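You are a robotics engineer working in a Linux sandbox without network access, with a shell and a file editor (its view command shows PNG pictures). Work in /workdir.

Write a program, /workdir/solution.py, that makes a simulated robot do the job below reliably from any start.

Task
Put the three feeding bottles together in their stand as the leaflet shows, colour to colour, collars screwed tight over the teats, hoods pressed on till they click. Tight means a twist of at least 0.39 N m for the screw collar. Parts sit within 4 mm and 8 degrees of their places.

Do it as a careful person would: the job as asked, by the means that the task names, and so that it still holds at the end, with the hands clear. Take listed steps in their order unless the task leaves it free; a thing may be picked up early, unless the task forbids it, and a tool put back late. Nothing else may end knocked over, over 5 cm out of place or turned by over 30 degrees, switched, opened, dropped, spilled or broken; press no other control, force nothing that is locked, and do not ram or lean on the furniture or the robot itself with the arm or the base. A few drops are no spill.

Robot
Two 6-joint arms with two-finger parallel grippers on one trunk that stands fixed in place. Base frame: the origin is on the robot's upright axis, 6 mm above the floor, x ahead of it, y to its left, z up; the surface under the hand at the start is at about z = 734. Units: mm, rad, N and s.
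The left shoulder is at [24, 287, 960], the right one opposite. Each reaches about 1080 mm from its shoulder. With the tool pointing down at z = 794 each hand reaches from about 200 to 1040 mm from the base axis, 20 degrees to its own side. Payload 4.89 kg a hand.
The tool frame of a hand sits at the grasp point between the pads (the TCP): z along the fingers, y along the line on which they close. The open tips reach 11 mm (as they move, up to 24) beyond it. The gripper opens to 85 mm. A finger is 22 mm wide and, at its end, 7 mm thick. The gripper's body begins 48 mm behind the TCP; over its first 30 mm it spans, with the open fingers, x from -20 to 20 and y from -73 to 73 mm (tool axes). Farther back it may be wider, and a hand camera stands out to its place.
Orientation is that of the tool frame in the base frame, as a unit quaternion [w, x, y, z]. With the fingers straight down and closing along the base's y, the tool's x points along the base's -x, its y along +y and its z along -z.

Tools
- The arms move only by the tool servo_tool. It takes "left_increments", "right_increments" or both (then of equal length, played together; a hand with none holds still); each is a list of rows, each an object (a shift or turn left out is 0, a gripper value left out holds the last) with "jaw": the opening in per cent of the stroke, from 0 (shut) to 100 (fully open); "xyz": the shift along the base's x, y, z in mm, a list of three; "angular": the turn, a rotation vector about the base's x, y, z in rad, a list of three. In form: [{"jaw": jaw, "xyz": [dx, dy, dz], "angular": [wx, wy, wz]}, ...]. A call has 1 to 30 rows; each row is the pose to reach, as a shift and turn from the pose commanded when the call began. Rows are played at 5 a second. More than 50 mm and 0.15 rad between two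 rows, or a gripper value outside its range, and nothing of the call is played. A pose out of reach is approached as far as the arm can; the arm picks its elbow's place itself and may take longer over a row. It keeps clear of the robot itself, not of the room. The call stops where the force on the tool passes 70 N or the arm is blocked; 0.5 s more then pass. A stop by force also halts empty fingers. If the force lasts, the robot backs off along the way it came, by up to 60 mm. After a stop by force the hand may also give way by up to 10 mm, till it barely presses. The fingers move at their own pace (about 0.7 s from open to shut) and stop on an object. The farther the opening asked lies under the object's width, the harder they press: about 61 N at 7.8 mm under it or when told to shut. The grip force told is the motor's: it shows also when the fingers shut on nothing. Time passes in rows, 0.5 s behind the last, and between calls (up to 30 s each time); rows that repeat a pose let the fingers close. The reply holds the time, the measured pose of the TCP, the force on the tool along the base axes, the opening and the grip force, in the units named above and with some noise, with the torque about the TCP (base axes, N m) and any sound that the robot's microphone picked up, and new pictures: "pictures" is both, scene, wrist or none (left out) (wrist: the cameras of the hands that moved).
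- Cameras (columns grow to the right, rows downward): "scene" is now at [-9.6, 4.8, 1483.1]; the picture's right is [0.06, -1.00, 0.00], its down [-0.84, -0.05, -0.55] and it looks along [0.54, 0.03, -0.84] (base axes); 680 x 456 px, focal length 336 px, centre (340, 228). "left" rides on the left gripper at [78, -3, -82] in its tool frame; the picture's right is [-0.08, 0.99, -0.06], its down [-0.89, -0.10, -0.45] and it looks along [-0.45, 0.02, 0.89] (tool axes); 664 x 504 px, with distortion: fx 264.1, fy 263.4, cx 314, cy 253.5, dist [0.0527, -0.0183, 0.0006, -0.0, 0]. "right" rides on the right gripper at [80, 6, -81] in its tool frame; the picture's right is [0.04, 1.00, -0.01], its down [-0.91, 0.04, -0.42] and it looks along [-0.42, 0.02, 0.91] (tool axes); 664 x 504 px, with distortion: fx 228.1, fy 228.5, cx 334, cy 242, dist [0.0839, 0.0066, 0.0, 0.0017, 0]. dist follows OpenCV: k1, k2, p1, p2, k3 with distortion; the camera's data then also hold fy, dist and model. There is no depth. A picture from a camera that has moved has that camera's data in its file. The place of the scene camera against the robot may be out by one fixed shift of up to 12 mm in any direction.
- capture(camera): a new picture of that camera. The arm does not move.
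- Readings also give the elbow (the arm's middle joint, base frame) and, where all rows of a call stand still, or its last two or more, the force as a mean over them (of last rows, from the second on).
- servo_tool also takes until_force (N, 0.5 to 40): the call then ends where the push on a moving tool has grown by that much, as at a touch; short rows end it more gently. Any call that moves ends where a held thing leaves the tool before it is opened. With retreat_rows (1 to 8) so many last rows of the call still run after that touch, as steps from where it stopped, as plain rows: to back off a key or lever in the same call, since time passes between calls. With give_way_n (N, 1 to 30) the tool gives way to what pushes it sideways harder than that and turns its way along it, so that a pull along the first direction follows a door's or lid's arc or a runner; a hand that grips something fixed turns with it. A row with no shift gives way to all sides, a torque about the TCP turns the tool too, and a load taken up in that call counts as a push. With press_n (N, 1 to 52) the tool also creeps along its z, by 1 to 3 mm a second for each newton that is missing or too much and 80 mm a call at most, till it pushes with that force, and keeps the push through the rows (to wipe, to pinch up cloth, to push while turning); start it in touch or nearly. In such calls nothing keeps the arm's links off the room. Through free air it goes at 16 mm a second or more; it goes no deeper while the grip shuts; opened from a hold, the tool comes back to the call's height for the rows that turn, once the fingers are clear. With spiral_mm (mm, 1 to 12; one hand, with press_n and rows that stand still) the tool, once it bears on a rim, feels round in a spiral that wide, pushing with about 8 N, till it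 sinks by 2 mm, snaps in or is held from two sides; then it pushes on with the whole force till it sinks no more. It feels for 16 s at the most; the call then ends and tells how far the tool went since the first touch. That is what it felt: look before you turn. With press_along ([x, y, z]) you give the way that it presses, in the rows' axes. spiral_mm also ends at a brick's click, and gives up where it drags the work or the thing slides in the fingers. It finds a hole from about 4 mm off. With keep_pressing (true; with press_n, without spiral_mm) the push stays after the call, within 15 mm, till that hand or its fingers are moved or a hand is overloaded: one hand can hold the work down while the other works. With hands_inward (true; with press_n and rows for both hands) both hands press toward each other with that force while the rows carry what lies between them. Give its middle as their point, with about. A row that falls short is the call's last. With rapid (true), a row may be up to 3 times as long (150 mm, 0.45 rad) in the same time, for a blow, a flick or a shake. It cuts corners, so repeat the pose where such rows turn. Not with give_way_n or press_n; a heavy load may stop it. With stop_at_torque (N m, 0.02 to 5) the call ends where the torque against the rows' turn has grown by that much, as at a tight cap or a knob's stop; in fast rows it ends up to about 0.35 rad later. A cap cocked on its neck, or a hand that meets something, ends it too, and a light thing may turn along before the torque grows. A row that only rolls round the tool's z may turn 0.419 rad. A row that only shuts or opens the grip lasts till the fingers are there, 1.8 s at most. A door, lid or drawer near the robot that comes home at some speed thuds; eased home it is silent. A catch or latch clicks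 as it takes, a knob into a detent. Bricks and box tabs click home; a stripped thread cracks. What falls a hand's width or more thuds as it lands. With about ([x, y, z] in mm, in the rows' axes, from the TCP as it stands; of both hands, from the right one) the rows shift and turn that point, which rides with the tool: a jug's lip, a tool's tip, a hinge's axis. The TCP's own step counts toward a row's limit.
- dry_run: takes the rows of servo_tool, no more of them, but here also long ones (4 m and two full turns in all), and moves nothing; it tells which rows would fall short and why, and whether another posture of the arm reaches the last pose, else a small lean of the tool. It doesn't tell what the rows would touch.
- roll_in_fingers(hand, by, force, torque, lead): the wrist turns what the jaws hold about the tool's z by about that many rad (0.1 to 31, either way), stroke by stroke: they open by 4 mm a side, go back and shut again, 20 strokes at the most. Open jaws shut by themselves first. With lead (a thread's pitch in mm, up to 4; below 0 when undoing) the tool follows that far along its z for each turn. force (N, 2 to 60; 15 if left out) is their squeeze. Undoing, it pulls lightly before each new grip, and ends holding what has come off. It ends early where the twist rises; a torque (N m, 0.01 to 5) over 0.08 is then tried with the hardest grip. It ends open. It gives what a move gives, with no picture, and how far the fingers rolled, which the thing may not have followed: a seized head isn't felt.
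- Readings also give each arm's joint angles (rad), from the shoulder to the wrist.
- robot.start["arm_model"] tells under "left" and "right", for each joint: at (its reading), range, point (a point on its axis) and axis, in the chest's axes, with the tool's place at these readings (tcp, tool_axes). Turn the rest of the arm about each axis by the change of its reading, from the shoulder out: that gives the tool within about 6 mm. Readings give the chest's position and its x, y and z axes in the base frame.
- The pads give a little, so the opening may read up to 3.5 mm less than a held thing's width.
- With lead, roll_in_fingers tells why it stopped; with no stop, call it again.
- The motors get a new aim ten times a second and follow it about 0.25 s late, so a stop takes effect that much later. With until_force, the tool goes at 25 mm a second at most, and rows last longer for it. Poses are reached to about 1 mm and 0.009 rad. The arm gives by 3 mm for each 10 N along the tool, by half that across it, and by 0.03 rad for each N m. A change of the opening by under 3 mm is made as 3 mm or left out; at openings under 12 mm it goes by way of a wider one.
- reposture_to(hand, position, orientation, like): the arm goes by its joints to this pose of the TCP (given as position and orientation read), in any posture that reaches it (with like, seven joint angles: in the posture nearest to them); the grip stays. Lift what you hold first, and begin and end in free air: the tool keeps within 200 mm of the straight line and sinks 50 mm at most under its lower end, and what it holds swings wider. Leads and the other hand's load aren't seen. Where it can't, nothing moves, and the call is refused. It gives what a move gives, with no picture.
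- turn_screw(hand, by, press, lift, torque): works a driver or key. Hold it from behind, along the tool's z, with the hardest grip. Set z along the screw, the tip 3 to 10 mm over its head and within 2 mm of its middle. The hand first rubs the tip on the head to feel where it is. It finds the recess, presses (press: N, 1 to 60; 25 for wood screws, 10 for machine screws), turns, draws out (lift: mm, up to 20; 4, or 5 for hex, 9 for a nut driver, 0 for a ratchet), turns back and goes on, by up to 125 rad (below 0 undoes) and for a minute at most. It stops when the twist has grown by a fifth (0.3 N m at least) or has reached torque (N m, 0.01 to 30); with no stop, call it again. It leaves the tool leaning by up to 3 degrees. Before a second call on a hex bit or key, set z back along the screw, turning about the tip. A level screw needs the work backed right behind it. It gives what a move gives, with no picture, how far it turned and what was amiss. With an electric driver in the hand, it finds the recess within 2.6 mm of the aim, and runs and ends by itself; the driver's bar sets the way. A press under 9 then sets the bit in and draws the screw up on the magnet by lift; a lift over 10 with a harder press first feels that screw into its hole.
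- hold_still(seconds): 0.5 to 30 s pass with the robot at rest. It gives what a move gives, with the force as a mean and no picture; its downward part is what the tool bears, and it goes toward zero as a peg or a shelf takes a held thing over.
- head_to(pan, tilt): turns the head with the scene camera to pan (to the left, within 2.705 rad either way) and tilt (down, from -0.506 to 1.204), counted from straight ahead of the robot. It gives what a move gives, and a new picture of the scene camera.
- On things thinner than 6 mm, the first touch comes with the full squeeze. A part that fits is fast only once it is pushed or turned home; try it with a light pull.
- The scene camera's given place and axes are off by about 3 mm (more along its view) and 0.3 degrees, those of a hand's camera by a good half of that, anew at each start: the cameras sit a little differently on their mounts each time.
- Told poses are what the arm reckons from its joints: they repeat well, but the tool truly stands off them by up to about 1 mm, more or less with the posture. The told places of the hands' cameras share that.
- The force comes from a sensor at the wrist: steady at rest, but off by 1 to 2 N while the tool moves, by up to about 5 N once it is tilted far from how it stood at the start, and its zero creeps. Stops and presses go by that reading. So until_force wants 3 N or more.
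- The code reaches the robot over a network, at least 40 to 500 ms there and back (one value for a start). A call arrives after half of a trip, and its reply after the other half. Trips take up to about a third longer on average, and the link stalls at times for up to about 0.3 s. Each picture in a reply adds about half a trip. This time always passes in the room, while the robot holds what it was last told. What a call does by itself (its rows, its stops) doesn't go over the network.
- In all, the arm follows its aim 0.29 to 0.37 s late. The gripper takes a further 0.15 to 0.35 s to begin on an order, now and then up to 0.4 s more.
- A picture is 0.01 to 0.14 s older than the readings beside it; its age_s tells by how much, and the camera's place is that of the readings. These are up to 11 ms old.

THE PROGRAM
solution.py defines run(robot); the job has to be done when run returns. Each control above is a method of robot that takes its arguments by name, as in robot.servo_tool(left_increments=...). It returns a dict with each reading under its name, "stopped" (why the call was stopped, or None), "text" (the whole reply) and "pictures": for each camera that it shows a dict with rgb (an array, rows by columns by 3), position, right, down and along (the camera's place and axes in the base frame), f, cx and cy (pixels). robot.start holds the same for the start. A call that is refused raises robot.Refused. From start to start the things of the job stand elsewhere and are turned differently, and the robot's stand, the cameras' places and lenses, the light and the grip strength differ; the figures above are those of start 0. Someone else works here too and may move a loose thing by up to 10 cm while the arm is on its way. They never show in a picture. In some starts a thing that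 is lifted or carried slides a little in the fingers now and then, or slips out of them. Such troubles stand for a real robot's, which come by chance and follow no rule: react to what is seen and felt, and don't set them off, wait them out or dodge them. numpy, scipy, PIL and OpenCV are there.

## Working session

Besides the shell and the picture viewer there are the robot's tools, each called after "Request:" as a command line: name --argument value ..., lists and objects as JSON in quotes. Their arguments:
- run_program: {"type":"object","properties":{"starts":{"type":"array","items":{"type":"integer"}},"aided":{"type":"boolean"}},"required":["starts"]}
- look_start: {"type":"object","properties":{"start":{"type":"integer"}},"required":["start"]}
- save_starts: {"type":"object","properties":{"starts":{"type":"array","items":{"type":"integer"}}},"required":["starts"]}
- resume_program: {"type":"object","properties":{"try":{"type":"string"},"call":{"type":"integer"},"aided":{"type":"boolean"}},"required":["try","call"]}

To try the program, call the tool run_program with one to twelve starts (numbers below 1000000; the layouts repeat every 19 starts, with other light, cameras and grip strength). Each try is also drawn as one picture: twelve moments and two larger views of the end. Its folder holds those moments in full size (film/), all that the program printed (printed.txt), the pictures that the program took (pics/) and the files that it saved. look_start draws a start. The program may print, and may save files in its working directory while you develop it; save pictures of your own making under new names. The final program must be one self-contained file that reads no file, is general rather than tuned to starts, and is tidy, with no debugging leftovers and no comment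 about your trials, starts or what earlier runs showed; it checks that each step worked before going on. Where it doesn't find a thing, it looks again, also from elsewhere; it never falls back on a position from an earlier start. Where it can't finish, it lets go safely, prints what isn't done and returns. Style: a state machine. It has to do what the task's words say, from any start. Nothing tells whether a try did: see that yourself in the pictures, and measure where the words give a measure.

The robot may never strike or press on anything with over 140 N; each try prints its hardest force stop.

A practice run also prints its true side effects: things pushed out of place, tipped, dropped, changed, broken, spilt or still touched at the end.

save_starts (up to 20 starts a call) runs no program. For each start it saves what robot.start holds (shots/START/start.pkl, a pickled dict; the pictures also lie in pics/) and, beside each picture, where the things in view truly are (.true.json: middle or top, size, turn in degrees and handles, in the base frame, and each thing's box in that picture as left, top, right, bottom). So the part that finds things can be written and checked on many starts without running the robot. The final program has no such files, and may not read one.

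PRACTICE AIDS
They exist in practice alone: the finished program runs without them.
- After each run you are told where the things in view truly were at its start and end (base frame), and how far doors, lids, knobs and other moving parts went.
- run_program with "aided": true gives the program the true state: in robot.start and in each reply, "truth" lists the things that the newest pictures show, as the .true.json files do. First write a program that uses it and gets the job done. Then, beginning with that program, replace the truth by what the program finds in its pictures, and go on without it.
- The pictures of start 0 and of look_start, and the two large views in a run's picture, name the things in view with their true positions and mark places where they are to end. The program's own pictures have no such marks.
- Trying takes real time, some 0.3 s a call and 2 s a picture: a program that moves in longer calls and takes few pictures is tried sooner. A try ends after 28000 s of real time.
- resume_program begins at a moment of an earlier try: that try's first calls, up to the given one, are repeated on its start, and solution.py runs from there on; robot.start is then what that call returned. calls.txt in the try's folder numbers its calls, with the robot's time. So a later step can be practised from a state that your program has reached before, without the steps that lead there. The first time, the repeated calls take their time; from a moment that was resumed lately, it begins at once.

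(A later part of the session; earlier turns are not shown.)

```bash
cd /workdir && cat src/60_job*
```

```text
# ---------------------------------------------------------------- the job

class State(Enum):
    FIND_STAND = auto()
    SURVEY = auto()
    CHOOSE = auto()
    PICK = auto()
    SET_DOWN = auto()
    SEAT = auto()
    HOLD = auto()
    MAKE_ROOM = auto()
    TIGHTEN = auto()
    CLICK = auto()
    CENTRE = auto()
    RECOVER = auto()
    INSPECT = auto()
    END = auto()


class Job:
    """The state machine. Each state is a method that does its step, checks it and names the next state.

    A check that fails raises Setback, which leads to RECOVER: the hands come clear, the
    bench is looked over afresh, and the work goes on from what is seen.
    """
    MOST_VISITS = {State.FIND_STAND: 3, State.SURVEY: 14, State.PICK: 45, State.HOLD: 12, State.CLICK: 8,
                   State.CENTRE: 5, State.RECOVER: 16}

    def __init__(self, robot):
        self.robot = robot
        readings = dict(robot.start)
        self.arms = [Arm(robot, side, readings) for side in ("left", "right")]
        self.bench = Bench()
        self.step = self.colour = self.part = self.plan = None

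    def run(self):
        state, visits = State.FIND_STAND, Counter()
        while state is not State.END and visits[state] < self.MOST_VISITS.get(state, 200):
            visits[state] += 1
            try:
                state = getattr(self, state.name.lower())()
            except (Setback, self.robot.Refused) as setback:
                print(f"{state.name.lower()}: {setback}")
                state = State.RECOVER
        self.end()

    # ---- moves and looks that the states share

    def other(self, arm):
        return self.arms[arm is self.arms[0]]

    def travel(self, arm, goal):
        arm.follow(self.bench.route(arm, arm.within_reach(goal), self.other(arm)))

    def park(self, arm):
        rest = Hand.at([420.0, -560.0 * arm.linkage.inwards, self.bench.table + 320], 0.0, gap=arm.hand.gap)
        if np.linalg.norm(rest.position - arm.hand.position) > 40:
            self.travel(arm, rest)

    def look_over(self, arm, place):
        """A wide view from high up."""
        self.park(self.other(arm))
        self.travel(arm, Hand.at(at_height(place, self.bench.table + 290), 0.0, gap=arm.hand.gap))
        return arm.look()

    def look_down(self, arm, point, yaw, ahead=58.0):
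        """A close view of a point, with the fingers so far ahead of it."""
        self.travel(arm, Hand.at(point + ahead * heading(yaw) + 60 * UP, yaw, gap=arm.hand.gap))
        return arm.look()

    def let_go(self, arm, gap):
        """Open the fingers and draw them back."""
        arm.ease()
        arm.open_to(gap)
        arm.move(arm.hand.shifted(40 * unit(UP - arm.hand.axes[2])), step=14.0)

    def reach_down(self, arm, goal):
        """Go over a pose and down to it by feel."""
        self.travel(arm, goal)
        if arm.feel_to(goal) > 4 and (arm.leant or arm.feel_to(goal) > 4) or arm.leant:
            self.bench.failed_poses.append(goal)
            raise Setback(f"the {arm.side} hand met something on its way down")

    def handiest(self, part):
        """The arm that best works on a part from above, and its yaw for that."""
        ways = [(merit + 8 * (arm is self.arm), arm, grasp.yaw)
                for arm in self.arms for merit, grasp in [self.bench.best_grasp(arm, part)]]
        _, self.arm, yaw = max(ways, key=first)
        self.park(self.other(self.arm))
        return self.arm, yaw

    def track_stand(self, view):
        bench = self.bench
        values, share = fit_outlines(StandModel(bench.filled()), [view], bench.stand.values(),
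                                     [4, 4, 0, 0.03, 0], (9, 6, 3, 2))
        if share < 0.3:
            raise Setback("the stand is not where it was")
        bench.stand = Stand.of(values)

    @staticmethod
    def locate(part, views, rise=0.0):
        seen, share = fit_upright(part, views, rise)
        if share < 0.45:
            raise Setback(f"the {part.colour} {part.kind} is not where it should be")
        return seen

    def base_of(self, step, colour, view):
        """Where a step's part has to go, going by what it sits on."""
        place = self.bench.place(step, colour)
        if step == "bottle":
            return place
        below = self.locate(self.bench.place(STEPS[STEPS.index(step) - 1], colour), [view])
        return replace(place, foot=at_height(below.foot, place.foot[2]))

    # ---- finding things

    def find_stand(self):
        """Find the stand, and from it the table's height, the parts' scale and the cameras' errors."""
        self.bench.stand = None
        for arm in self.arms:
            arm.move(replace(arm.hand, position=at_height(arm.hand.position, TABLE_GUESS + 330)))
            self.park(arm)
        for pan, tilt in ((0.0, 0.95), (0.4, 0.85), (-0.4, 0.85)):
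            scene = View(self.robot.head_to(pan=pan, tilt=tilt)["pictures"]["scene"])
            for guess in stand_guesses(scene, np.array([620.0, 0.0, TABLE_GUESS]), (360, 500)):
                self.bench.stand, self.bench.leaflet = guess, find_leaflet(scene, guess)
                arms = sorted(self.arms, key=lambda arm: level_distance(arm.linkage.base, guess.foot))
                if self.calibrate(arms[0], rough=True) and self.calibrate(arms[1], rough=False):
                    return State.SURVEY
        self.bench.stand = None
        raise Setback("the stand is not in sight")

    def calibrate(self, arm, rough):
        """Look at the stand from five sides and fit it together with the camera's mount."""
        self.park(self.other(arm))
        stand, views = self.bench.stand, []
        middle = arm.linkage.azimuth(Hand.at(stand.foot, 0.0))
        for turn, ahead, height, pitch in ((0, 30, 200, 0), (-1.5, 30, 130, 0), (0, -70, 130, 0.5),
                                           (1.5, 30, 130, 0), (2.7, 30, 160, 0)):
            self.travel(arm, Hand.at(stand.foot + ahead * heading(middle + turn) + height * UP, middle + turn, pitch))
            views.append(arm.look())
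        if rough:
            stand = triangulate_stand(views, stand)
        spread = [10, 10, 10, 0.1, 0.05] if rough else [2, 2, 0.2, 0.01, 0.001]
        values, share = fit_outlines(StandModel(), views, [*stand.values(), *np.zeros(6)],
                                     spread + [2, 2, 3, 0.004, 0.004, 0.004], (8, 5, 3, 2, 2))
        if share > 0.6:
            self.bench.stand, arm.mount_error = Stand.of(values), values[5:]
        return share > 0.6

    def survey(self):
        """Find the loose parts, from further places for as long as one is missing or in doubt."""
        bench, views = self.bench, []
        for places in (((-20, 90), (130, 330), (-90, 310)), ((-200, 60), (-60, 540), (200, 540), (260, 130))):
            for arm in sorted(self.arms, key=lambda arm: level_distance(arm.hand.position, bench.stand.foot)):
                views += [self.look_over(arm, bench.stand.foot + (x, -y * arm.linkage.inwards, 0)) for x, y in places]
            bench.loose, sure = find_parts(bench.wanted(), views, bench.stand, bench.fitted())
            if sure:
                break
        if bench.area is None:
            places = [thing.foot[:2] for thing in [*bench.loose, bench.stand]]
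            bench.area = cv2.convexHull(np.float32(places))
        return State.CHOOSE

    def inspect(self):
        """See how far each bottle has truly got, and at the end whether it stands in the middle of its well."""
        bench, askew = self.bench, []
        self.find_stand_again()
        if self.arm.load is not None:
            self.set_down()
        for colour in COLOURS:
            arm, yaw = self.handiest(bench.place("hood", colour))
            view = self.look_down(arm, bench.stand.well(colour, 150.0), yaw)
            self.track_stand(view)
            bench.progress[colour], top = self.progress_seen(colour, view)
            if top is not None and level_distance(top.foot, bench.stand.well(colour)) > 2.5:
                askew.append(colour)
        if bench.pending():
            return State.SURVEY if bench.wanted() else State.CHOOSE
        self.colour = askew[0] if askew else None
        return State.CENTRE if askew else State.END

    def find_stand_again(self):
        bench = self.bench
        arm = self.arm if self.arm.load is not None else self.handiest(bench.place("hood", "blue"))[0]
        view = self.look_over(arm, bench.stand.foot + (30, 0, 0))
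        guesses = [bench.stand] + stand_guesses(view, bench.stand.foot, (160, 160), [bench.stand.scale])
        fits = [match_stand(view, guess, [20, 20, 0, 0.2, 0], bench.filled()) for guess in guesses]
        stand, share = max(fits, key=lambda fit: fit[1])
        if share < 0.3:
            raise Setback("the stand is not in sight")
        bench.stand = stand

    def progress_seen(self, colour, view):
        """How many steps a view from above shows to be done in a well, and the uppermost part there.

        Where no part shows plainly on a bottle that had its teat, a stray part is taken to cover it.
        """
        believed = self.bench.progress[colour]
        for done in (5 if believed < 6 else 6, 3 if believed < 4 else 4, 2, 1):
            top, share = fit_upright(self.bench.place(STEPS[done - 1], colour), [view])
            if share > (0.5 if done == believed else 0.72):
                return done, top
        return (min(believed, 4) if believed > 1 else 0), None

    def choose(self):
        """Take the next step in the leaflet's order, with the part and the arm that suit it best.

        A part that has fallen on the stand comes first, as it is in the way.
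        """
        bench = self.bench
        if not bench.pending():
            return State.INSPECT
        self.step, self.colour = bench.pending()[0]
        if self.step not in SHAPES:
            return State.HOLD if self.step == "tighten" else State.CLICK
        ways = [(bench.carry_merit(arm, part, place) + 4 * (arm is self.arm) + 200 * bench.stand.under(part.middle),
                 arm, part, colour)
                for step, colour in bench.pending() if step == self.step for place in [bench.place(step, colour)]
                for part in bench.loose if (part.kind, part.colour) == (place.kind, place.colour) for arm in self.arms]
        merit, *way = max(ways, key=first, default=(-np.inf,))
        if not np.isfinite(merit):
            raise Setback(f"no {self.step} for the {self.colour} bottle is in sight and in reach")
        self.arm, self.part, self.colour = way
        return State.PICK

    # ---- handling parts

    def pick(self):
        arm, bench, rough = self.arm, self.bench, self.part
        self.park(self.other(arm))
        arm.open_to(open_gap(rough))
        part = self.examine(arm, rough)
        bench.loose[bench.loose.index(rough)] = part
        merit, grasp = bench.best_grasp(arm, part)
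        if not np.isfinite(merit):
            return State.CHOOSE
        arm.open_to(grasp.gap)
        self.reach_down(arm, grasp)
        self.close_on(arm, part)
        bench.loose.remove(part)
        arm.move(arm.hand.shifted(25 * UP), step=13.0)
        place = bench.place(self.step, self.colour)
        direct = part.kind == self.step and lengthwise(arm.load)
        return State.SEAT if direct and bench.best_delivery(arm, arm.load, place)[0] > -20 else State.SET_DOWN

    def examine(self, arm, rough):
        """The exact pose of a loose part, from two close views, and from two more if it has tipped."""
        top, yaw = at_height(rough.middle, rough.extent(1)), self.bench.best_grasp(arm, rough)[1].yaw
        views = [self.look_down(arm, top, yaw, ahead) for ahead in (58.0, -15.0)]
        part = closest_pose(rough, views, self.bench.stand)
        if part is not None and part.tilt > 0.1:
            top, middle = at_height(part.middle, part.extent(1)), arm.linkage.azimuth(arm.hand)
            views += [self.look_down(arm, top, middle + turn, -10.0) for turn in (-1.5, 1.5)]
            part = closest_pose(part, views, self.bench.stand)
        if part is None:
            raise Setback(f"the {rough.colour} {rough.kind} is not where it was")
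        return part

    def close_on(self, arm, part):
        """Grip a part: a hard one firmly, a teat only till it gives a little."""
        for gap in (33 * part.scale, 21 * part.scale) if part.kind == "teat" else (0.0,):
            arm.grip(gap)
            if arm.reading("gripper_force") > 4:
                break
        if not arm.grips(part):
            self.bench.failed_poses.append(arm.hand)
            raise Setback(f"the fingers missed the {part.kind}")
        arm.take_up(part)

    def set_down(self):
        """Stand the load on a free spot: to right it, to hand it on, or to have it out of the way."""
        arm, bench = self.arm, self.bench
        seat = bench.stand.well(self.colour)
        takers = [taker for taker in self.arms if reaches(taker, seat)] or self.arms
        goal = bench.free_spot(arm, takers, 190.0 if self.step == "tighten" else 0.0)
        self.reach_down(arm, goal.shifted(12 * UP))
        arm.feel_to(goal.shifted(-10 * UP), step=2.0)
        part = carried(arm.load, arm.hand)
        bench.loose.append(part.resting(at_height(part.middle, bench.table), UP if part.tilt < 0.6 else part.axis))
        self.let_go(arm, max(goal.gap, arm.hand.gap + 10))
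        return State.CHOOSE

    def seat(self):
        """Bring the load over its place, lower it by feel, and let go once it is down."""
        arm, bench = self.arm, self.bench
        place = bench.place(self.step, self.colour)
        yaw = bench.best_delivery(arm, arm.load, place)[1].yaw
        for _ in range(3):
            view = self.look_down(arm, delivering(arm.load, place.foot, yaw, 0.0).position, yaw)
            self.track_stand(view)
            place = self.base_of(self.step, self.colour, view)
            load = seen_in_hand(arm.load, view)
            if load is None or not lengthwise(load):
                return State.SET_DOWN
            arm.load = load
            goal = delivering(load, place.foot, yaw)
            self.travel(arm, goal)
            arm.feel_to(goal.shifted((31 if self.step == "bottle" else 15) * UP))
            if has_slid(load, arm.look()):
                continue
            if self.lower_in(arm, goal):
                clicked = self.step == "hood" and arm.heard_snap
                self.let_go(arm, goal.gap)
                self.check_seated(arm, place, yaw)
                bench.progress[self.colour] += 1 + clicked
                return State.CHOOSE
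            arm.move(arm.hand.shifted(40 * UP), step=14.0)
        raise Setback(f"the {place.colour} {place.kind} does not go in")

    def lower_in(self, arm, goal):
        """Lower the load until it bears, feeling round if it meets a rim. Returns whether it got to its depth."""
        def proud():
            return arm.hand.position[2] - goal.position[2]

        arm.heard_snap = False
        arm.feel_to(goal.shifted(-10 * UP), step=2.0)
        if proud() > 3:
            arm.press(9, 3, spiral_mm=3)
        if self.step == "hood" and not arm.heard_snap and -8 < proud() < 3:
            arm.press(25, 6)
        return -4 < proud() < 5 if self.step == "bottle" else -8 < proud() < 3

    def check_seated(self, arm, place, yaw):
        view = self.look_down(arm, place.foot + place.height * UP, yaw)
        self.track_stand(view)
        if level_distance(self.locate(place, [view]).foot, place.foot) > (3 if place.kind == "teat" else 7):
            raise Setback(f"the {place.kind} sits off its place")

    # ---- screwing and pressing

    def hold(self):
        """Grip a bottle from the side, in the middle of its well, so that it cannot turn."""
        bench, self.plan = self.bench, self.plan_screwing()
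        if self.plan is None:
            return State.MAKE_ROOM
        arm, planned = self.plan.holder, bench.place("collar", self.colour)
        self.park(self.plan.turner)
        arm.open_to(self.plan.hold.gap)
        view = self.look_down(arm, planned.foot + 50 * UP, arm.linkage.azimuth(Hand.at(planned.foot, 0.0)))
        self.track_stand(view)
        place = bench.place("collar", self.colour)
        seen = self.locate(place, [view])
        self.reach_down(arm, self.plan.hold.shifted(seen.foot - planned.foot))
        self.clamp(arm, seen)
        arm.move(arm.hand.shifted(place.foot - seen.foot), step=1.5)
        return State.TIGHTEN

    @staticmethod
    def clamp(arm, part):
        arm.grip(0.0)
        if abs(arm.hand.gap - 2 * part.radius) > 7:
            raise Setback(f"the {arm.side} hand missed its grip")

    def plan_screwing(self):
        """The best plan that the holding arm can follow."""
        things = self.bench.things(but=self.bench.place("collar", self.colour))
        for plan in self.bench.screwing_plans(self.arms, self.colour, things)[:30]:
            holder = plan.holder
            poses = self.bench.route(holder, plan.hold, plan.turner)
            poses = poses[::-1 - len(poses) // 25][::-1] + [plan.hold]
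            reply = self.robot.dry_run(**{f"{holder.side}_increments": holder.rows_to(poses)})
            if "short" not in reply["text"]:
                return plan
        return None

    def make_room(self):
        """Choose a loose part to be moved out of the holding hand's way."""
        bench, collar = self.bench, self.bench.place("collar", self.colour)
        things = bench.things(but=collar)
        for part in sorted(bench.loose, key=lambda part: level_distance(part.middle, collar.middle)):
            things = [thing for thing in things if thing is not part]
            if bench.screwing_plans(self.arms, self.colour, things):
                self.part = part
                self.handiest(part)
                return State.PICK
        raise Setback(f"there is no room to hold the {self.colour} bottle")

    def tighten(self):
        """Screw the collar of the held bottle down, see that it is home, and take both hands away."""
        holder, turner, home = self.plan.holder, self.plan.turner, self.bench.place("tighten", self.colour)
        turner.open_to(open_gap(home))
        twist = self.screw(turner, replace(home, foot=at_height(self.measure_collar(home).foot, home.foot[2])))
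        self.let_go(turner, open_gap(home))
        proud = self.measure_collar(home).foot[2] - home.foot[2]
        self.park(turner)
        holder.open_to(self.plan.hold.gap)
        holder.move(holder.hand.shifted(110 * UP), step=14.0)
        if twist < TIGHT_ENOUGH or proud > 3:
            raise Setback(f"the {self.colour} collar took {twist:.2f} N m and stands {proud:.0f} mm proud")
        self.bench.progress[self.colour] += 1
        return State.CHOOSE

    def measure_collar(self, home):
        """The held bottle's collar, with its height, from two views."""
        arm, yaw = self.plan.turner, self.plan.yaw - self.plan.stroke / 2
        views = [self.look_down(arm, home.foot + 47 * UP, yaw, ahead) for ahead in (66.0, 0.0)]
        return self.locate(replace(home, foot=home.foot + 3 * UP), views, rise=5.0)

    def screw(self, arm, collar):
        """Turn a collar clockwise, stroke by stroke, until it is tight. Returns the twist that it took.

        Where the open hand feels a twist, it has met the other hand, and the stroke is shortened at that end.
        """
        start, stroke = turning_grasp(collar, self.plan.yaw), self.plan.stroke
        self.reach_down(arm, start.turned(-stroke / 2))
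        rest, turned, twist = arm.twist, 0.0, 0.0
        while turned < MOST_TURN and twist < TIGHT_ENOUGH and stroke > 0.3:
            if arm.move(start, stop_at_torque=0.2) or abs(arm.twist - rest) > 0.08:
                start, stroke = start.turned(-0.2), stroke - 0.2
                continue
            self.clamp(arm, collar)
            rows = [{"angular": [0.0, 0.0, -turn], "xyz": [0.0, 0.0, -0.8 - THREAD_PITCH * turn / (2 * np.pi)]}
                    for turn in np.linspace(0, stroke, 2 + int(stroke / 0.06))[1:]]
            if arm.servo(rows, stop_at_torque=0.3) or abs(arm.twist - rest) > 0.25:
                twist = self.nip_up(arm, rest)
            turned += stroke
            arm.open_to(start.gap)
            if abs(arm.twist - rest) > 0.08:
                twist, stroke = 0.0, stroke - 0.2
        return twist

    @staticmethod
    def nip_up(arm, rest):
        """Turn on in small steps until the collar bears well over the twist asked for, even after a pause.

        Returns the twist that it bore, or 0 if it kept giving.
        """
        for _ in range(14):
            arm.servo([{"angular": [0.0, 0.0, -0.025]}] * 4)
            if (twist := arm.twist - rest) >= TIGHT:
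                arm.servo([{"xyz": [0.0, 0.0, 0.0]}] * 3)
                if arm.twist - rest >= TIGHT_ENOUGH:
                    return min(twist, arm.twist - rest)
        return 0.0

    def click(self):
        """Press on a hood's top with shut fingers until it clicks, or has had more than any catch takes."""
        arm, yaw = self.handiest(self.bench.place("hood", self.colour))
        arm.grip(0.0)
        hood = self.look_at_hood(arm, yaw)
        top = Hand.at(hood.foot + (hood.height + finger_reach(0.0)) * UP, yaw, gap=0.0)
        self.travel(arm, top)
        arm.heard_snap = False
        arm.feel_to(top.shifted(-8 * UP), step=2.5)
        for force in (35, 52, 52):
            if not arm.heard_snap:
                arm.press(force, 10)
        proud = arm.hand.position[2] - top.position[2]
        self.let_go(arm, 0.0)
        if not arm.heard_snap and not -5 < proud < 0.5:
            raise Setback(f"the {self.colour} hood did not click")
        self.bench.progress[self.colour] += 1
        return State.CHOOSE

    def look_at_hood(self, arm, yaw):
        view = self.look_down(arm, self.bench.stand.well(self.colour, 155.0), yaw)
        self.track_stand(view)
        return self.locate(self.bench.place("hood", self.colour), [view])

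    def centre(self):
        """Slide a finished bottle to the middle of its well."""
        arm, yaw = self.handiest(self.bench.place("hood", self.colour))
        arm.open_to(open_gap(self.bench.place("hood", self.colour)))
        hood = self.look_at_hood(arm, yaw)
        self.reach_down(arm, end_grasp(hood, yaw))
        self.clamp(arm, hood)
        arm.move(arm.hand.shifted(self.bench.place("hood", self.colour).foot - hood.foot), step=1.0)
        self.let_go(arm, open_gap(hood))
        return State.INSPECT

    # ---- setbacks and the end

    def clear_hands(self):
        """Let go of anything that stands by itself and lift the hands, the upper one first."""
        for arm in sorted(self.arms, key=lambda arm: -arm.hand.position[2]):
            if arm.load is None and arm.reading("gripper_force") > 2:
                arm.ease()
                arm.open_to(arm.hand.gap + 14)
            if arm.load is None:
                self.park(arm)

    def recover(self):
        self.clear_hands()
        if self.bench.stand is None:
            return State.FIND_STAND
        return State.INSPECT

    def end(self):
        try:
            if self.arm.load is not None:
                self.set_down()
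            self.clear_hands()
        except (Setback, self.robot.Refused) as setback:
            print(f"end: {setback}")
        left = self.bench.pending()
        print("Not done: " + ", ".join(f"{step} ({colour})" for step, colour in left) if left else "Done.")


def run(robot):
    Job(robot).run()
```

```bash
cd /workdir && cat src/20_view* src/25_stand* src/27_leaflet*
```

```text
# ---------------------------------------------------------------- pictures

class View:
    """A picture with its camera's model, and with the hand that the camera rides on, if any."""

    def __init__(self, picture, hand=None, mount_error=np.zeros(6)):
        self.hand = hand
        self.told_position = np.array(picture["position"], float)
        self.told_axes = np.array([picture[k] for k in ("right", "down", "along")], float)
        self.position, self.axes = self.mounted(mount_error)
        self.focal = np.array([picture["f"], picture.get("fy", picture["f"])], float)
        self.centre = np.array([picture["cx"], picture["cy"]], float)
        self.distortion = np.array(picture.get("dist", np.zeros(5)), float)
        rgb = cv2.GaussianBlur(np.asarray(picture["rgb"], np.float32), (0, 0), 0.7)
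        red, green, blue = cv2.split(rgb / self.grey_of(rgb))
        self.size = np.array(red.shape[::-1])
        self.light = (red + green + blue) / 3
        self.chroma = (red - (green + blue) / 2, (green - blue) * np.float32(0.866))
        self.channels = {"light": self.light, "dark": -self.light}
        self.tints = {}

    @staticmethod
    def grey_of(rgb):
        """The colour cast, taken from the commonest of the dull colours."""
        pixels = rgb[::4, ::4].reshape(-1, 3)
        level = pixels.mean(axis=1)
        usable = (level > 35) & (pixels.max(axis=1) < 245)
        if not usable.any():
            return np.ones(3, np.float32)
        casts = pixels[usable] / level[usable, None]
        grey = np.median(casts, axis=0)
        for _ in range(4):
            spread = np.abs(casts - grey).sum(axis=1)
            grey = np.median(casts[spread <= np.quantile(spread, 0.6)], axis=0)
        return grey

    def mounted(self, error):
        """The camera's place and axes, given a shift and a turn in its own axes."""
        return (self.told_position + error[:3] @ self.told_axes,
                Rotation.from_rotvec(error[3:]).as_matrix().T @ self.told_axes)

    def project(self, points, mount_error=None):
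        position, axes = (self.position, self.axes) if mount_error is None else self.mounted(mount_error)
        local = (points - position) @ axes.T
        depth = np.maximum(local[..., 2], 0.45 * np.hypot(local[..., 0], local[..., 1]) + 1e-6)
        x, y = local[..., 0] / depth, local[..., 1] / depth
        k1, k2, p1, p2, k3 = self.distortion
        r2 = x * x + y * y
        gain = np.where(depth > local[..., 2], 2.0, 1 + r2 * (k1 + r2 * (k2 + r2 * k3)))
        bent = np.stack([x * gain + 2 * p1 * x * y + p2 * (r2 + 2 * x * x),
                         y * gain + 2 * p2 * x * y + p1 * (r2 + 2 * y * y)], axis=-1)
        return bent * self.focal + self.centre

    def on_level(self, pixel, z):
        """The point at height z that shows at this pixel."""
        plain = ((np.asarray(pixel, float) - self.centre) / self.focal).reshape(1, 1, 2)
        ray = np.append(cv2.undistortPoints(plain, np.eye(3), self.distortion), 1.0) @ self.axes
        return self.position + ray * (z - self.position[2]) / min(ray[2], -1e-3)

    def shows(self, pixels, margin=2.0):
        return ((pixels >= margin) & (pixels <= self.size - 1 - margin)).all(axis=-1)

    def hides(self, points):
        """Which of the points lie behind the camera's own gripper."""
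        hidden = np.zeros(points.shape[:-1], bool)
        if self.hand is not None:
            eye, local = self.hand.to_local(self.position), self.hand.to_local(points)
            for x in (19.0, 11.0, 4.0, -4.0, -11.0):
                share = (eye[0] - x) / np.maximum(eye[0] - local[..., 0], 1e-6)
                _, y, z = np.moveaxis(eye + share[..., None] * (local - eye), -1, 0)
                out, back = np.abs(y) - self.hand.gap / 2, finger_reach(self.hand.gap) - z
                finger = (back > (-2 if x < 12 else 32)) & (out > -1.5) & (out < 10 + 0.55 * back)
                hidden |= (share < 1) & (finger | (z < -50) & (out < 35))
        return hidden

    def sees(self, points):
        return self.shows(self.project(points)) & ~self.hides(points)

    def pixels_per_mm(self, point):
        return self.focal[0] / max((point - self.position) @ self.axes[2], 20.0)

    def channel(self, name):
        """Brightness, darkness, or the strength of one of the hues."""
        if name not in self.channels:
            c, s = np.float32(heading(np.radians(HUES[name]))[:2])
            a, b = self.chroma
            self.channels[name] = np.maximum(a * c + b * s - np.abs(b * c - a * s), -4)
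        return self.channels[name]

    def tint(self, colour):
        """From 0 to 1, how plainly each pixel has this colour and no other."""
        if colour not in self.tints:
            strength = self.channel(colour)
            strongest = strength >= np.max([self.channel(other) for other in HUES], axis=0)
            full = 0.45 if colour == "amber" else 0.22
            self.tints[colour] = np.clip(1.25 * strength * strongest / (self.light + 15) / full - 0.25, 0, 1)
        return self.tints[colour]

    def blobs(self, colour, z):
        """The middle pixels of the patches of this colour that could be a part at height z."""
        _, _, stats, middles = cv2.connectedComponentsWithStats(np.uint8(self.tint(colour) > 0.45))
        return [middle for middle, area in zip(middles[1:], stats[1:, cv2.CC_STAT_AREA])
                if area > 15 and 60 < area / self.pixels_per_mm(self.on_level(middle, z)) ** 2 < 12000]

    def sample(self, image, pixels, outside=0.0):
        pixels = np.asarray(pixels, np.float32)
        grid = pixels.reshape(len(pixels), -1, 2)
        values = cv2.remap(image, grid, None, cv2.INTER_LINEAR, borderValue=float(outside))
        return values.reshape(pixels.shape[:-1])

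    def find_edges(self, channel, pixels, normals, reach):
        """Along each normal, how far off the channel falls most steeply, and how steeply.

        The edge of a hue counts only where that hue shows plainly just inside it.
        """
        steps = np.arange(-np.ceil(reach) - 1.5, np.ceil(reach) + 1.6, 0.5)
        lines = pixels[:, None] + steps[:, None] * normals[:, None]
        aside = normals[:, None, ::-1] * [1, -1]
        profile = sum(self.sample(self.channel(channel), lines + k * aside) for k in (-1, 0, 1)) / 3
        fall, steps = (profile[:, :-4] - profile[:, 4:]) / 2, steps[2:-2]
        before, middle, after = fall[:, :-2], fall[:, 1:-1], fall[:, 2:]
        peaks = np.where((middle >= before) & (middle > after), middle, 0.0)
        best = np.argmax(peaks * (1 - 0.5 * (steps[1:-1] / steps[-1]) ** 2), axis=1)
        before, middle, after = (v[np.arange(len(best)), best] for v in (before, peaks, after))
        shift = np.clip(0.25 * (after - before) / np.maximum(2 * middle - before - after, 1e-3), -0.25, 0.25)
        offsets, valid = steps[best + 1] + shift, self.shows(lines[:, 0]) & self.shows(lines[:, -1])
        if channel in HUES:
            valid &= self.sample(self.tint(channel), pixels + (offsets[:, None] - 1.5) * normals) > 0.22
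        return offsets, np.where(valid, middle, 0.0)


def correlate(image, pattern, window):
    """The normalised correlation with a pattern, within its window, at each place in an image."""
    image, window = np.float32(image), np.float32(window)
    pattern = np.float32(window * (pattern - (pattern * window).sum() / window.sum()))
    match, total, squares = (cv2.matchTemplate(a, b, cv2.TM_CCORR)
                             for a, b in ((image, pattern), (image, window), (image ** 2, window)))
    variance = squares - total ** 2 / window.sum() + 0.01 * window.sum()
    return match / np.sqrt(variance * (pattern ** 2).sum() + 1e-6)


@dataclass
class Outline:
    """Edge points of a model, in its own frame, across which a channel falls off outwards."""
    channel: str
    points: np.ndarray
    tangents: np.ndarray
    outwards: np.ndarray
    steepness: float


def fit_outlines(model, views, start, spread, reaches):
    """Move a model's parameters until its outlines lie on the edges in the pictures.

    spread tells how far each parameter may stray from start (0 holds it), and reaches how
    many pixels away edges are sought in each round. Blur may swell or shrink the outlines
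    by about the model's HALO, in pixels. Returns the parameters and the share of the
    outlines in view that ended on an edge.
    """
    values, spread = np.array(start, float), np.asarray(spread, float)
    free = np.flatnonzero(spread)
    share = 0.0
    for reach in reaches:
        slopes, offsets, weights, in_view = [], [], [], 0
        for view in views:
            for line in model.outlines(values, view):
                if len(line.points) == 0:
                    continue
                pixels = model.project(values, view, line.points)
                along = model.project(values, view, line.points + 0.1 * line.tangents) - pixels
                out = model.project(values, view, line.points + 0.1 * line.outwards) - pixels
                normals = unit(along[:, ::-1] * [1, -1])
                normals *= np.sign((normals * out).sum(axis=1, keepdims=True))
                offset, steepness = view.find_edges(line.channel, pixels, normals, reach)
                nudged = [model.project(values + 1e-3 * spread * (np.arange(len(values)) == k), view, line.points)
                          for k in free]
                slopes.append(np.stack([((moved - pixels) * normals).sum(axis=1) / 1e-3 for moved in nudged], axis=1))
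                offsets.append(offset)
                weights.append(np.clip(steepness / line.steepness - 0.5, 0.0, 1.0))
                in_view += view.shows(pixels, reach + 4).sum()
        if in_view < 8:
            return values, 0.0
        offsets, weights = np.concatenate(offsets), np.concatenate(weights)
        slopes = np.column_stack([np.vstack(slopes), np.full(len(offsets), model.HALO)])
        strayed = np.append((values - start)[free] / spread[free], 0.0)
        step = np.zeros(len(strayed))
        for width in np.geomspace(reach, max(reach / 4, 0.5), 5):
            robust = weights / (1 + ((offsets - slopes @ step) / width) ** 2) ** 2
            step = np.linalg.solve((slopes.T * robust) @ slopes + np.eye(len(step)),
                                   (slopes.T * robust) @ offsets - strayed)
        values[free] += step[:-1] * spread[free]
        share = ((weights > 0.1) & (np.abs(offsets - slopes @ step) < 1.0)).sum() / in_view
    return values, min(float(share), 1.0)


# ---------------------------------------------------------------- the stand

@dataclass
class Stand:
    """The stand's pose: the middle of its foot, which lies on the table, its turn and its scale."""
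    foot: np.ndarray
    yaw: float
    scale: float

    @classmethod
    def of(cls, values):
        return cls(np.array(values[:3]), values[3], values[4])

    def values(self):
        return np.array([*self.foot, self.yaw, self.scale])

    def axes(self):
        return np.array([heading(self.yaw), heading(self.yaw + np.pi / 2), UP])

    def to_base(self, local):
        return self.foot + self.scale * np.asarray(local) @ self.axes()

    def to_local(self, points):
        return (points - self.foot) @ self.axes().T / self.scale

    def well(self, colour, height=0.0):
        return self.to_base([WELL_X[colour], WELL_Y, height])

    def under(self, point):
        return self.distance(at_height(point, self.foot[2])) < 5

    def distance(self, points):
        """How far the points are from the stand's block."""
        local = self.to_local(points)
        beyond = np.concatenate([np.abs(local[..., :2]) - STAND_HALF, local[..., 2:] - STAND_HEIGHT], axis=-1)
        return self.scale * box_distance(beyond)


class StandModel:
    """The stand's edges, dots and empty wells. Parameters: those of Stand, then perhaps a camera's mount error."""
    HALO = 0.0

    def __init__(self, filled=()):
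        self.rings = [self.ring(colour, x, DOT_Y, DOT_RADIUS, 16, 4.0) for colour, x in WELL_X.items()]
        self.rings += [self.ring("dark", x, WELL_Y, WELL_RADIUS, 37, 6.0)
                       for colour, x in WELL_X.items() if colour not in filled]

    @staticmethod
    def ring(channel, x, y, radius, count, steepness):
        out = heading(np.arange(count) * 2 * np.pi / count)
        return Outline(channel, [x, y, STAND_HEIGHT] + radius * out, np.cross(UP, out), out, steepness)

    def outlines(self, values, view):
        stand, lines = Stand.of(values), list(self.rings)
        for k, sign in product((0, 1), (1, -1)):
            out, along = sign * np.eye(3)[k], np.eye(3)[1 - k]
            height = STAND_HEIGHT if stand.to_local(view.position) @ out < STAND_HALF[k] else 0.0
            steps = np.arange(4 - STAND_HALF[1 - k], STAND_HALF[1 - k] - 3, 6.0)[:, None]
            points = STAND_HALF[k] * out + steps * along + height * UP
            lines.append(Outline("light", points[~view.hides(stand.to_base(points))], along, out, 8.0))
        return lines

    @staticmethod
    def project(values, view, points):
        return view.project(Stand.of(values).to_base(points), values[5:] if len(values) > 5 else None)


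def level_grid(middle, half, cell):
    """Points in a level rectangle: rows run along y, columns along x."""
    x, y = np.meshgrid(np.arange(-half[0], half[0] + 1, cell), np.arange(-half[1], half[1] + 1, cell))
    return middle + np.stack([x, y, np.zeros_like(x)], axis=-1)


def usual_light(view, grid):
    """The median brightness of a view over a grid of points."""
    pixels = view.project(grid)
    return np.median(np.append(view.sample(view.light, pixels)[view.shows(pixels)], 1.0))


def stand_guesses(view, middle, half, scales=(0.92, 1.0, 1.08)):
    """Rough poses of the stand within a rectangle on the table, the likeliest first."""
    cell, border = 4.0, 176.0
    grid = level_grid(middle + STAND_HEIGHT * UP, np.add(half, border), cell)
    table = usual_light(view, level_grid(middle, half, 20.0))
    plan = np.log(np.clip(view.sample(view.light, view.project(grid), table) / table, 0.9, 3.0))
    patch = level_grid(np.zeros(3), (border, border), cell)
    guesses = []
    for scale, yaw in product(scales, np.arange(0, np.pi, np.pi / 36)):
        local = Stand(np.zeros(3), yaw, scale).to_local(patch)
        outside = (np.abs(local[..., :2]) - STAND_HALF).max(axis=-1)
        in_well = np.min([np.hypot(local[..., 0] - x, local[..., 1]) for x in WELL_X.values()], axis=0) < WELL_RADIUS
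        match = correlate(plan, (outside < 0) - 0.6 * in_well, outside < 22)
        row, column = np.unravel_index(match.argmax(), match.shape)
        foot = at_height(grid[row + len(patch) // 2, column + len(patch) // 2], middle[2])
        guesses.append((float(match.max()), Stand(foot, yaw, scale)))
    distinct = []
    for match, stand in sorted(guesses, key=lambda guess: -guess[0]):
        if match > 0.4 and all(level_distance(stand.foot, other.foot) > 120 for other in distinct):
            distinct.append(stand)
    return distinct


def match_stand(view, guess, spread, filled=()):
    """The stand's pose in a close view, tried both ways round, and the share of it that fits."""
    fits = [fit_outlines(StandModel(filled), [view], replace(guess, yaw=guess.yaw + turn).values(), spread,
                         (12, 8, 5, 3, 2)) for turn in (0.0, np.pi)]
    values, share = max(fits, key=lambda fit: fit[1])
    return Stand.of(values), share


def triangulate_stand(views, guess):
    """The stand's pose from a view from above, with its height from a second view."""
    eye = views[0].position
    guesses = stand_guesses(views[0], guess.foot, (120, 120))
    stand, _ = match_stand(views[0], guesses[0] if guesses else guess, [20, 20, 0, 0.2, 0.1])
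    fits = [fit_outlines(StandModel(), views[:2], [*eye + k * (stand.foot - eye), stand.yaw, k * stand.scale],
                         [5, 5, 5, 0.05, 0.03], (6, 3)) for k in np.linspace(0.88, 1.12, 13)]
    return Stand.of(max(fits, key=lambda fit: fit[1])[0])


@dataclass
class Leaflet:
    """The card that leans back on the table: the middle of its front edge, the way it leans, and half its width."""
    foot: np.ndarray
    yaw: float
    half_width: float
    DEPTH, HEIGHT, LEAN = 230.0, 300.0, 0.5

    def to_local(self, points):
        return (points - self.foot) @ np.array([heading(self.yaw), heading(self.yaw + np.pi / 2), UP]).T

    def distance(self, points):
        back, aside, up = np.moveaxis(self.to_local(points), -1, 0)
        before = up * np.sin(self.LEAN) - back * np.cos(self.LEAN)
        profile = np.max([before, back - self.DEPTH, up - self.HEIGHT], axis=0)
        return box_distance(np.stack([profile, np.abs(aside) - self.half_width], axis=-1)) - 5


def find_leaflet(view, stand):
    """The leaflet, found by its bright front edge and corners against the table, or None."""
    cell, half = 6.0, np.array([222.0, 300.0])
    grid = level_grid(stand.foot + (200, 0, 0), half + (210, 360), cell)
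    patch = level_grid(np.zeros(3), half, cell)
    table = usual_light(view, level_grid(stand.foot, (250, 400), 20.0))
    plan = np.log(np.clip(view.sample(view.light, view.project(grid), table) / table, 1.0, 2.0))
    plan[stand.distance(grid) < 25] = 0.0
    best, leaflet = 0.5, None
    for half_width, yaw in product(np.arange(170, 241, 10.0), np.radians(np.arange(-36, 37, 3))):
        back, aside, _ = np.moveaxis(Leaflet(np.zeros(3), yaw, half_width).to_local(patch), -1, 0)
        beyond = np.abs(aside) - half_width
        match = correlate(plan, (back > 0) & (beyond < 0), (np.abs(back - 10) < 50) & (beyond < 50))
        if match.max() > best:
            row, column = np.unravel_index(match.argmax(), match.shape)
            foot = grid[row + patch.shape[0] // 2, column + patch.shape[1] // 2]
            best, leaflet = match.max(), Leaflet(foot, yaw, half_width)
    return leaflet
```

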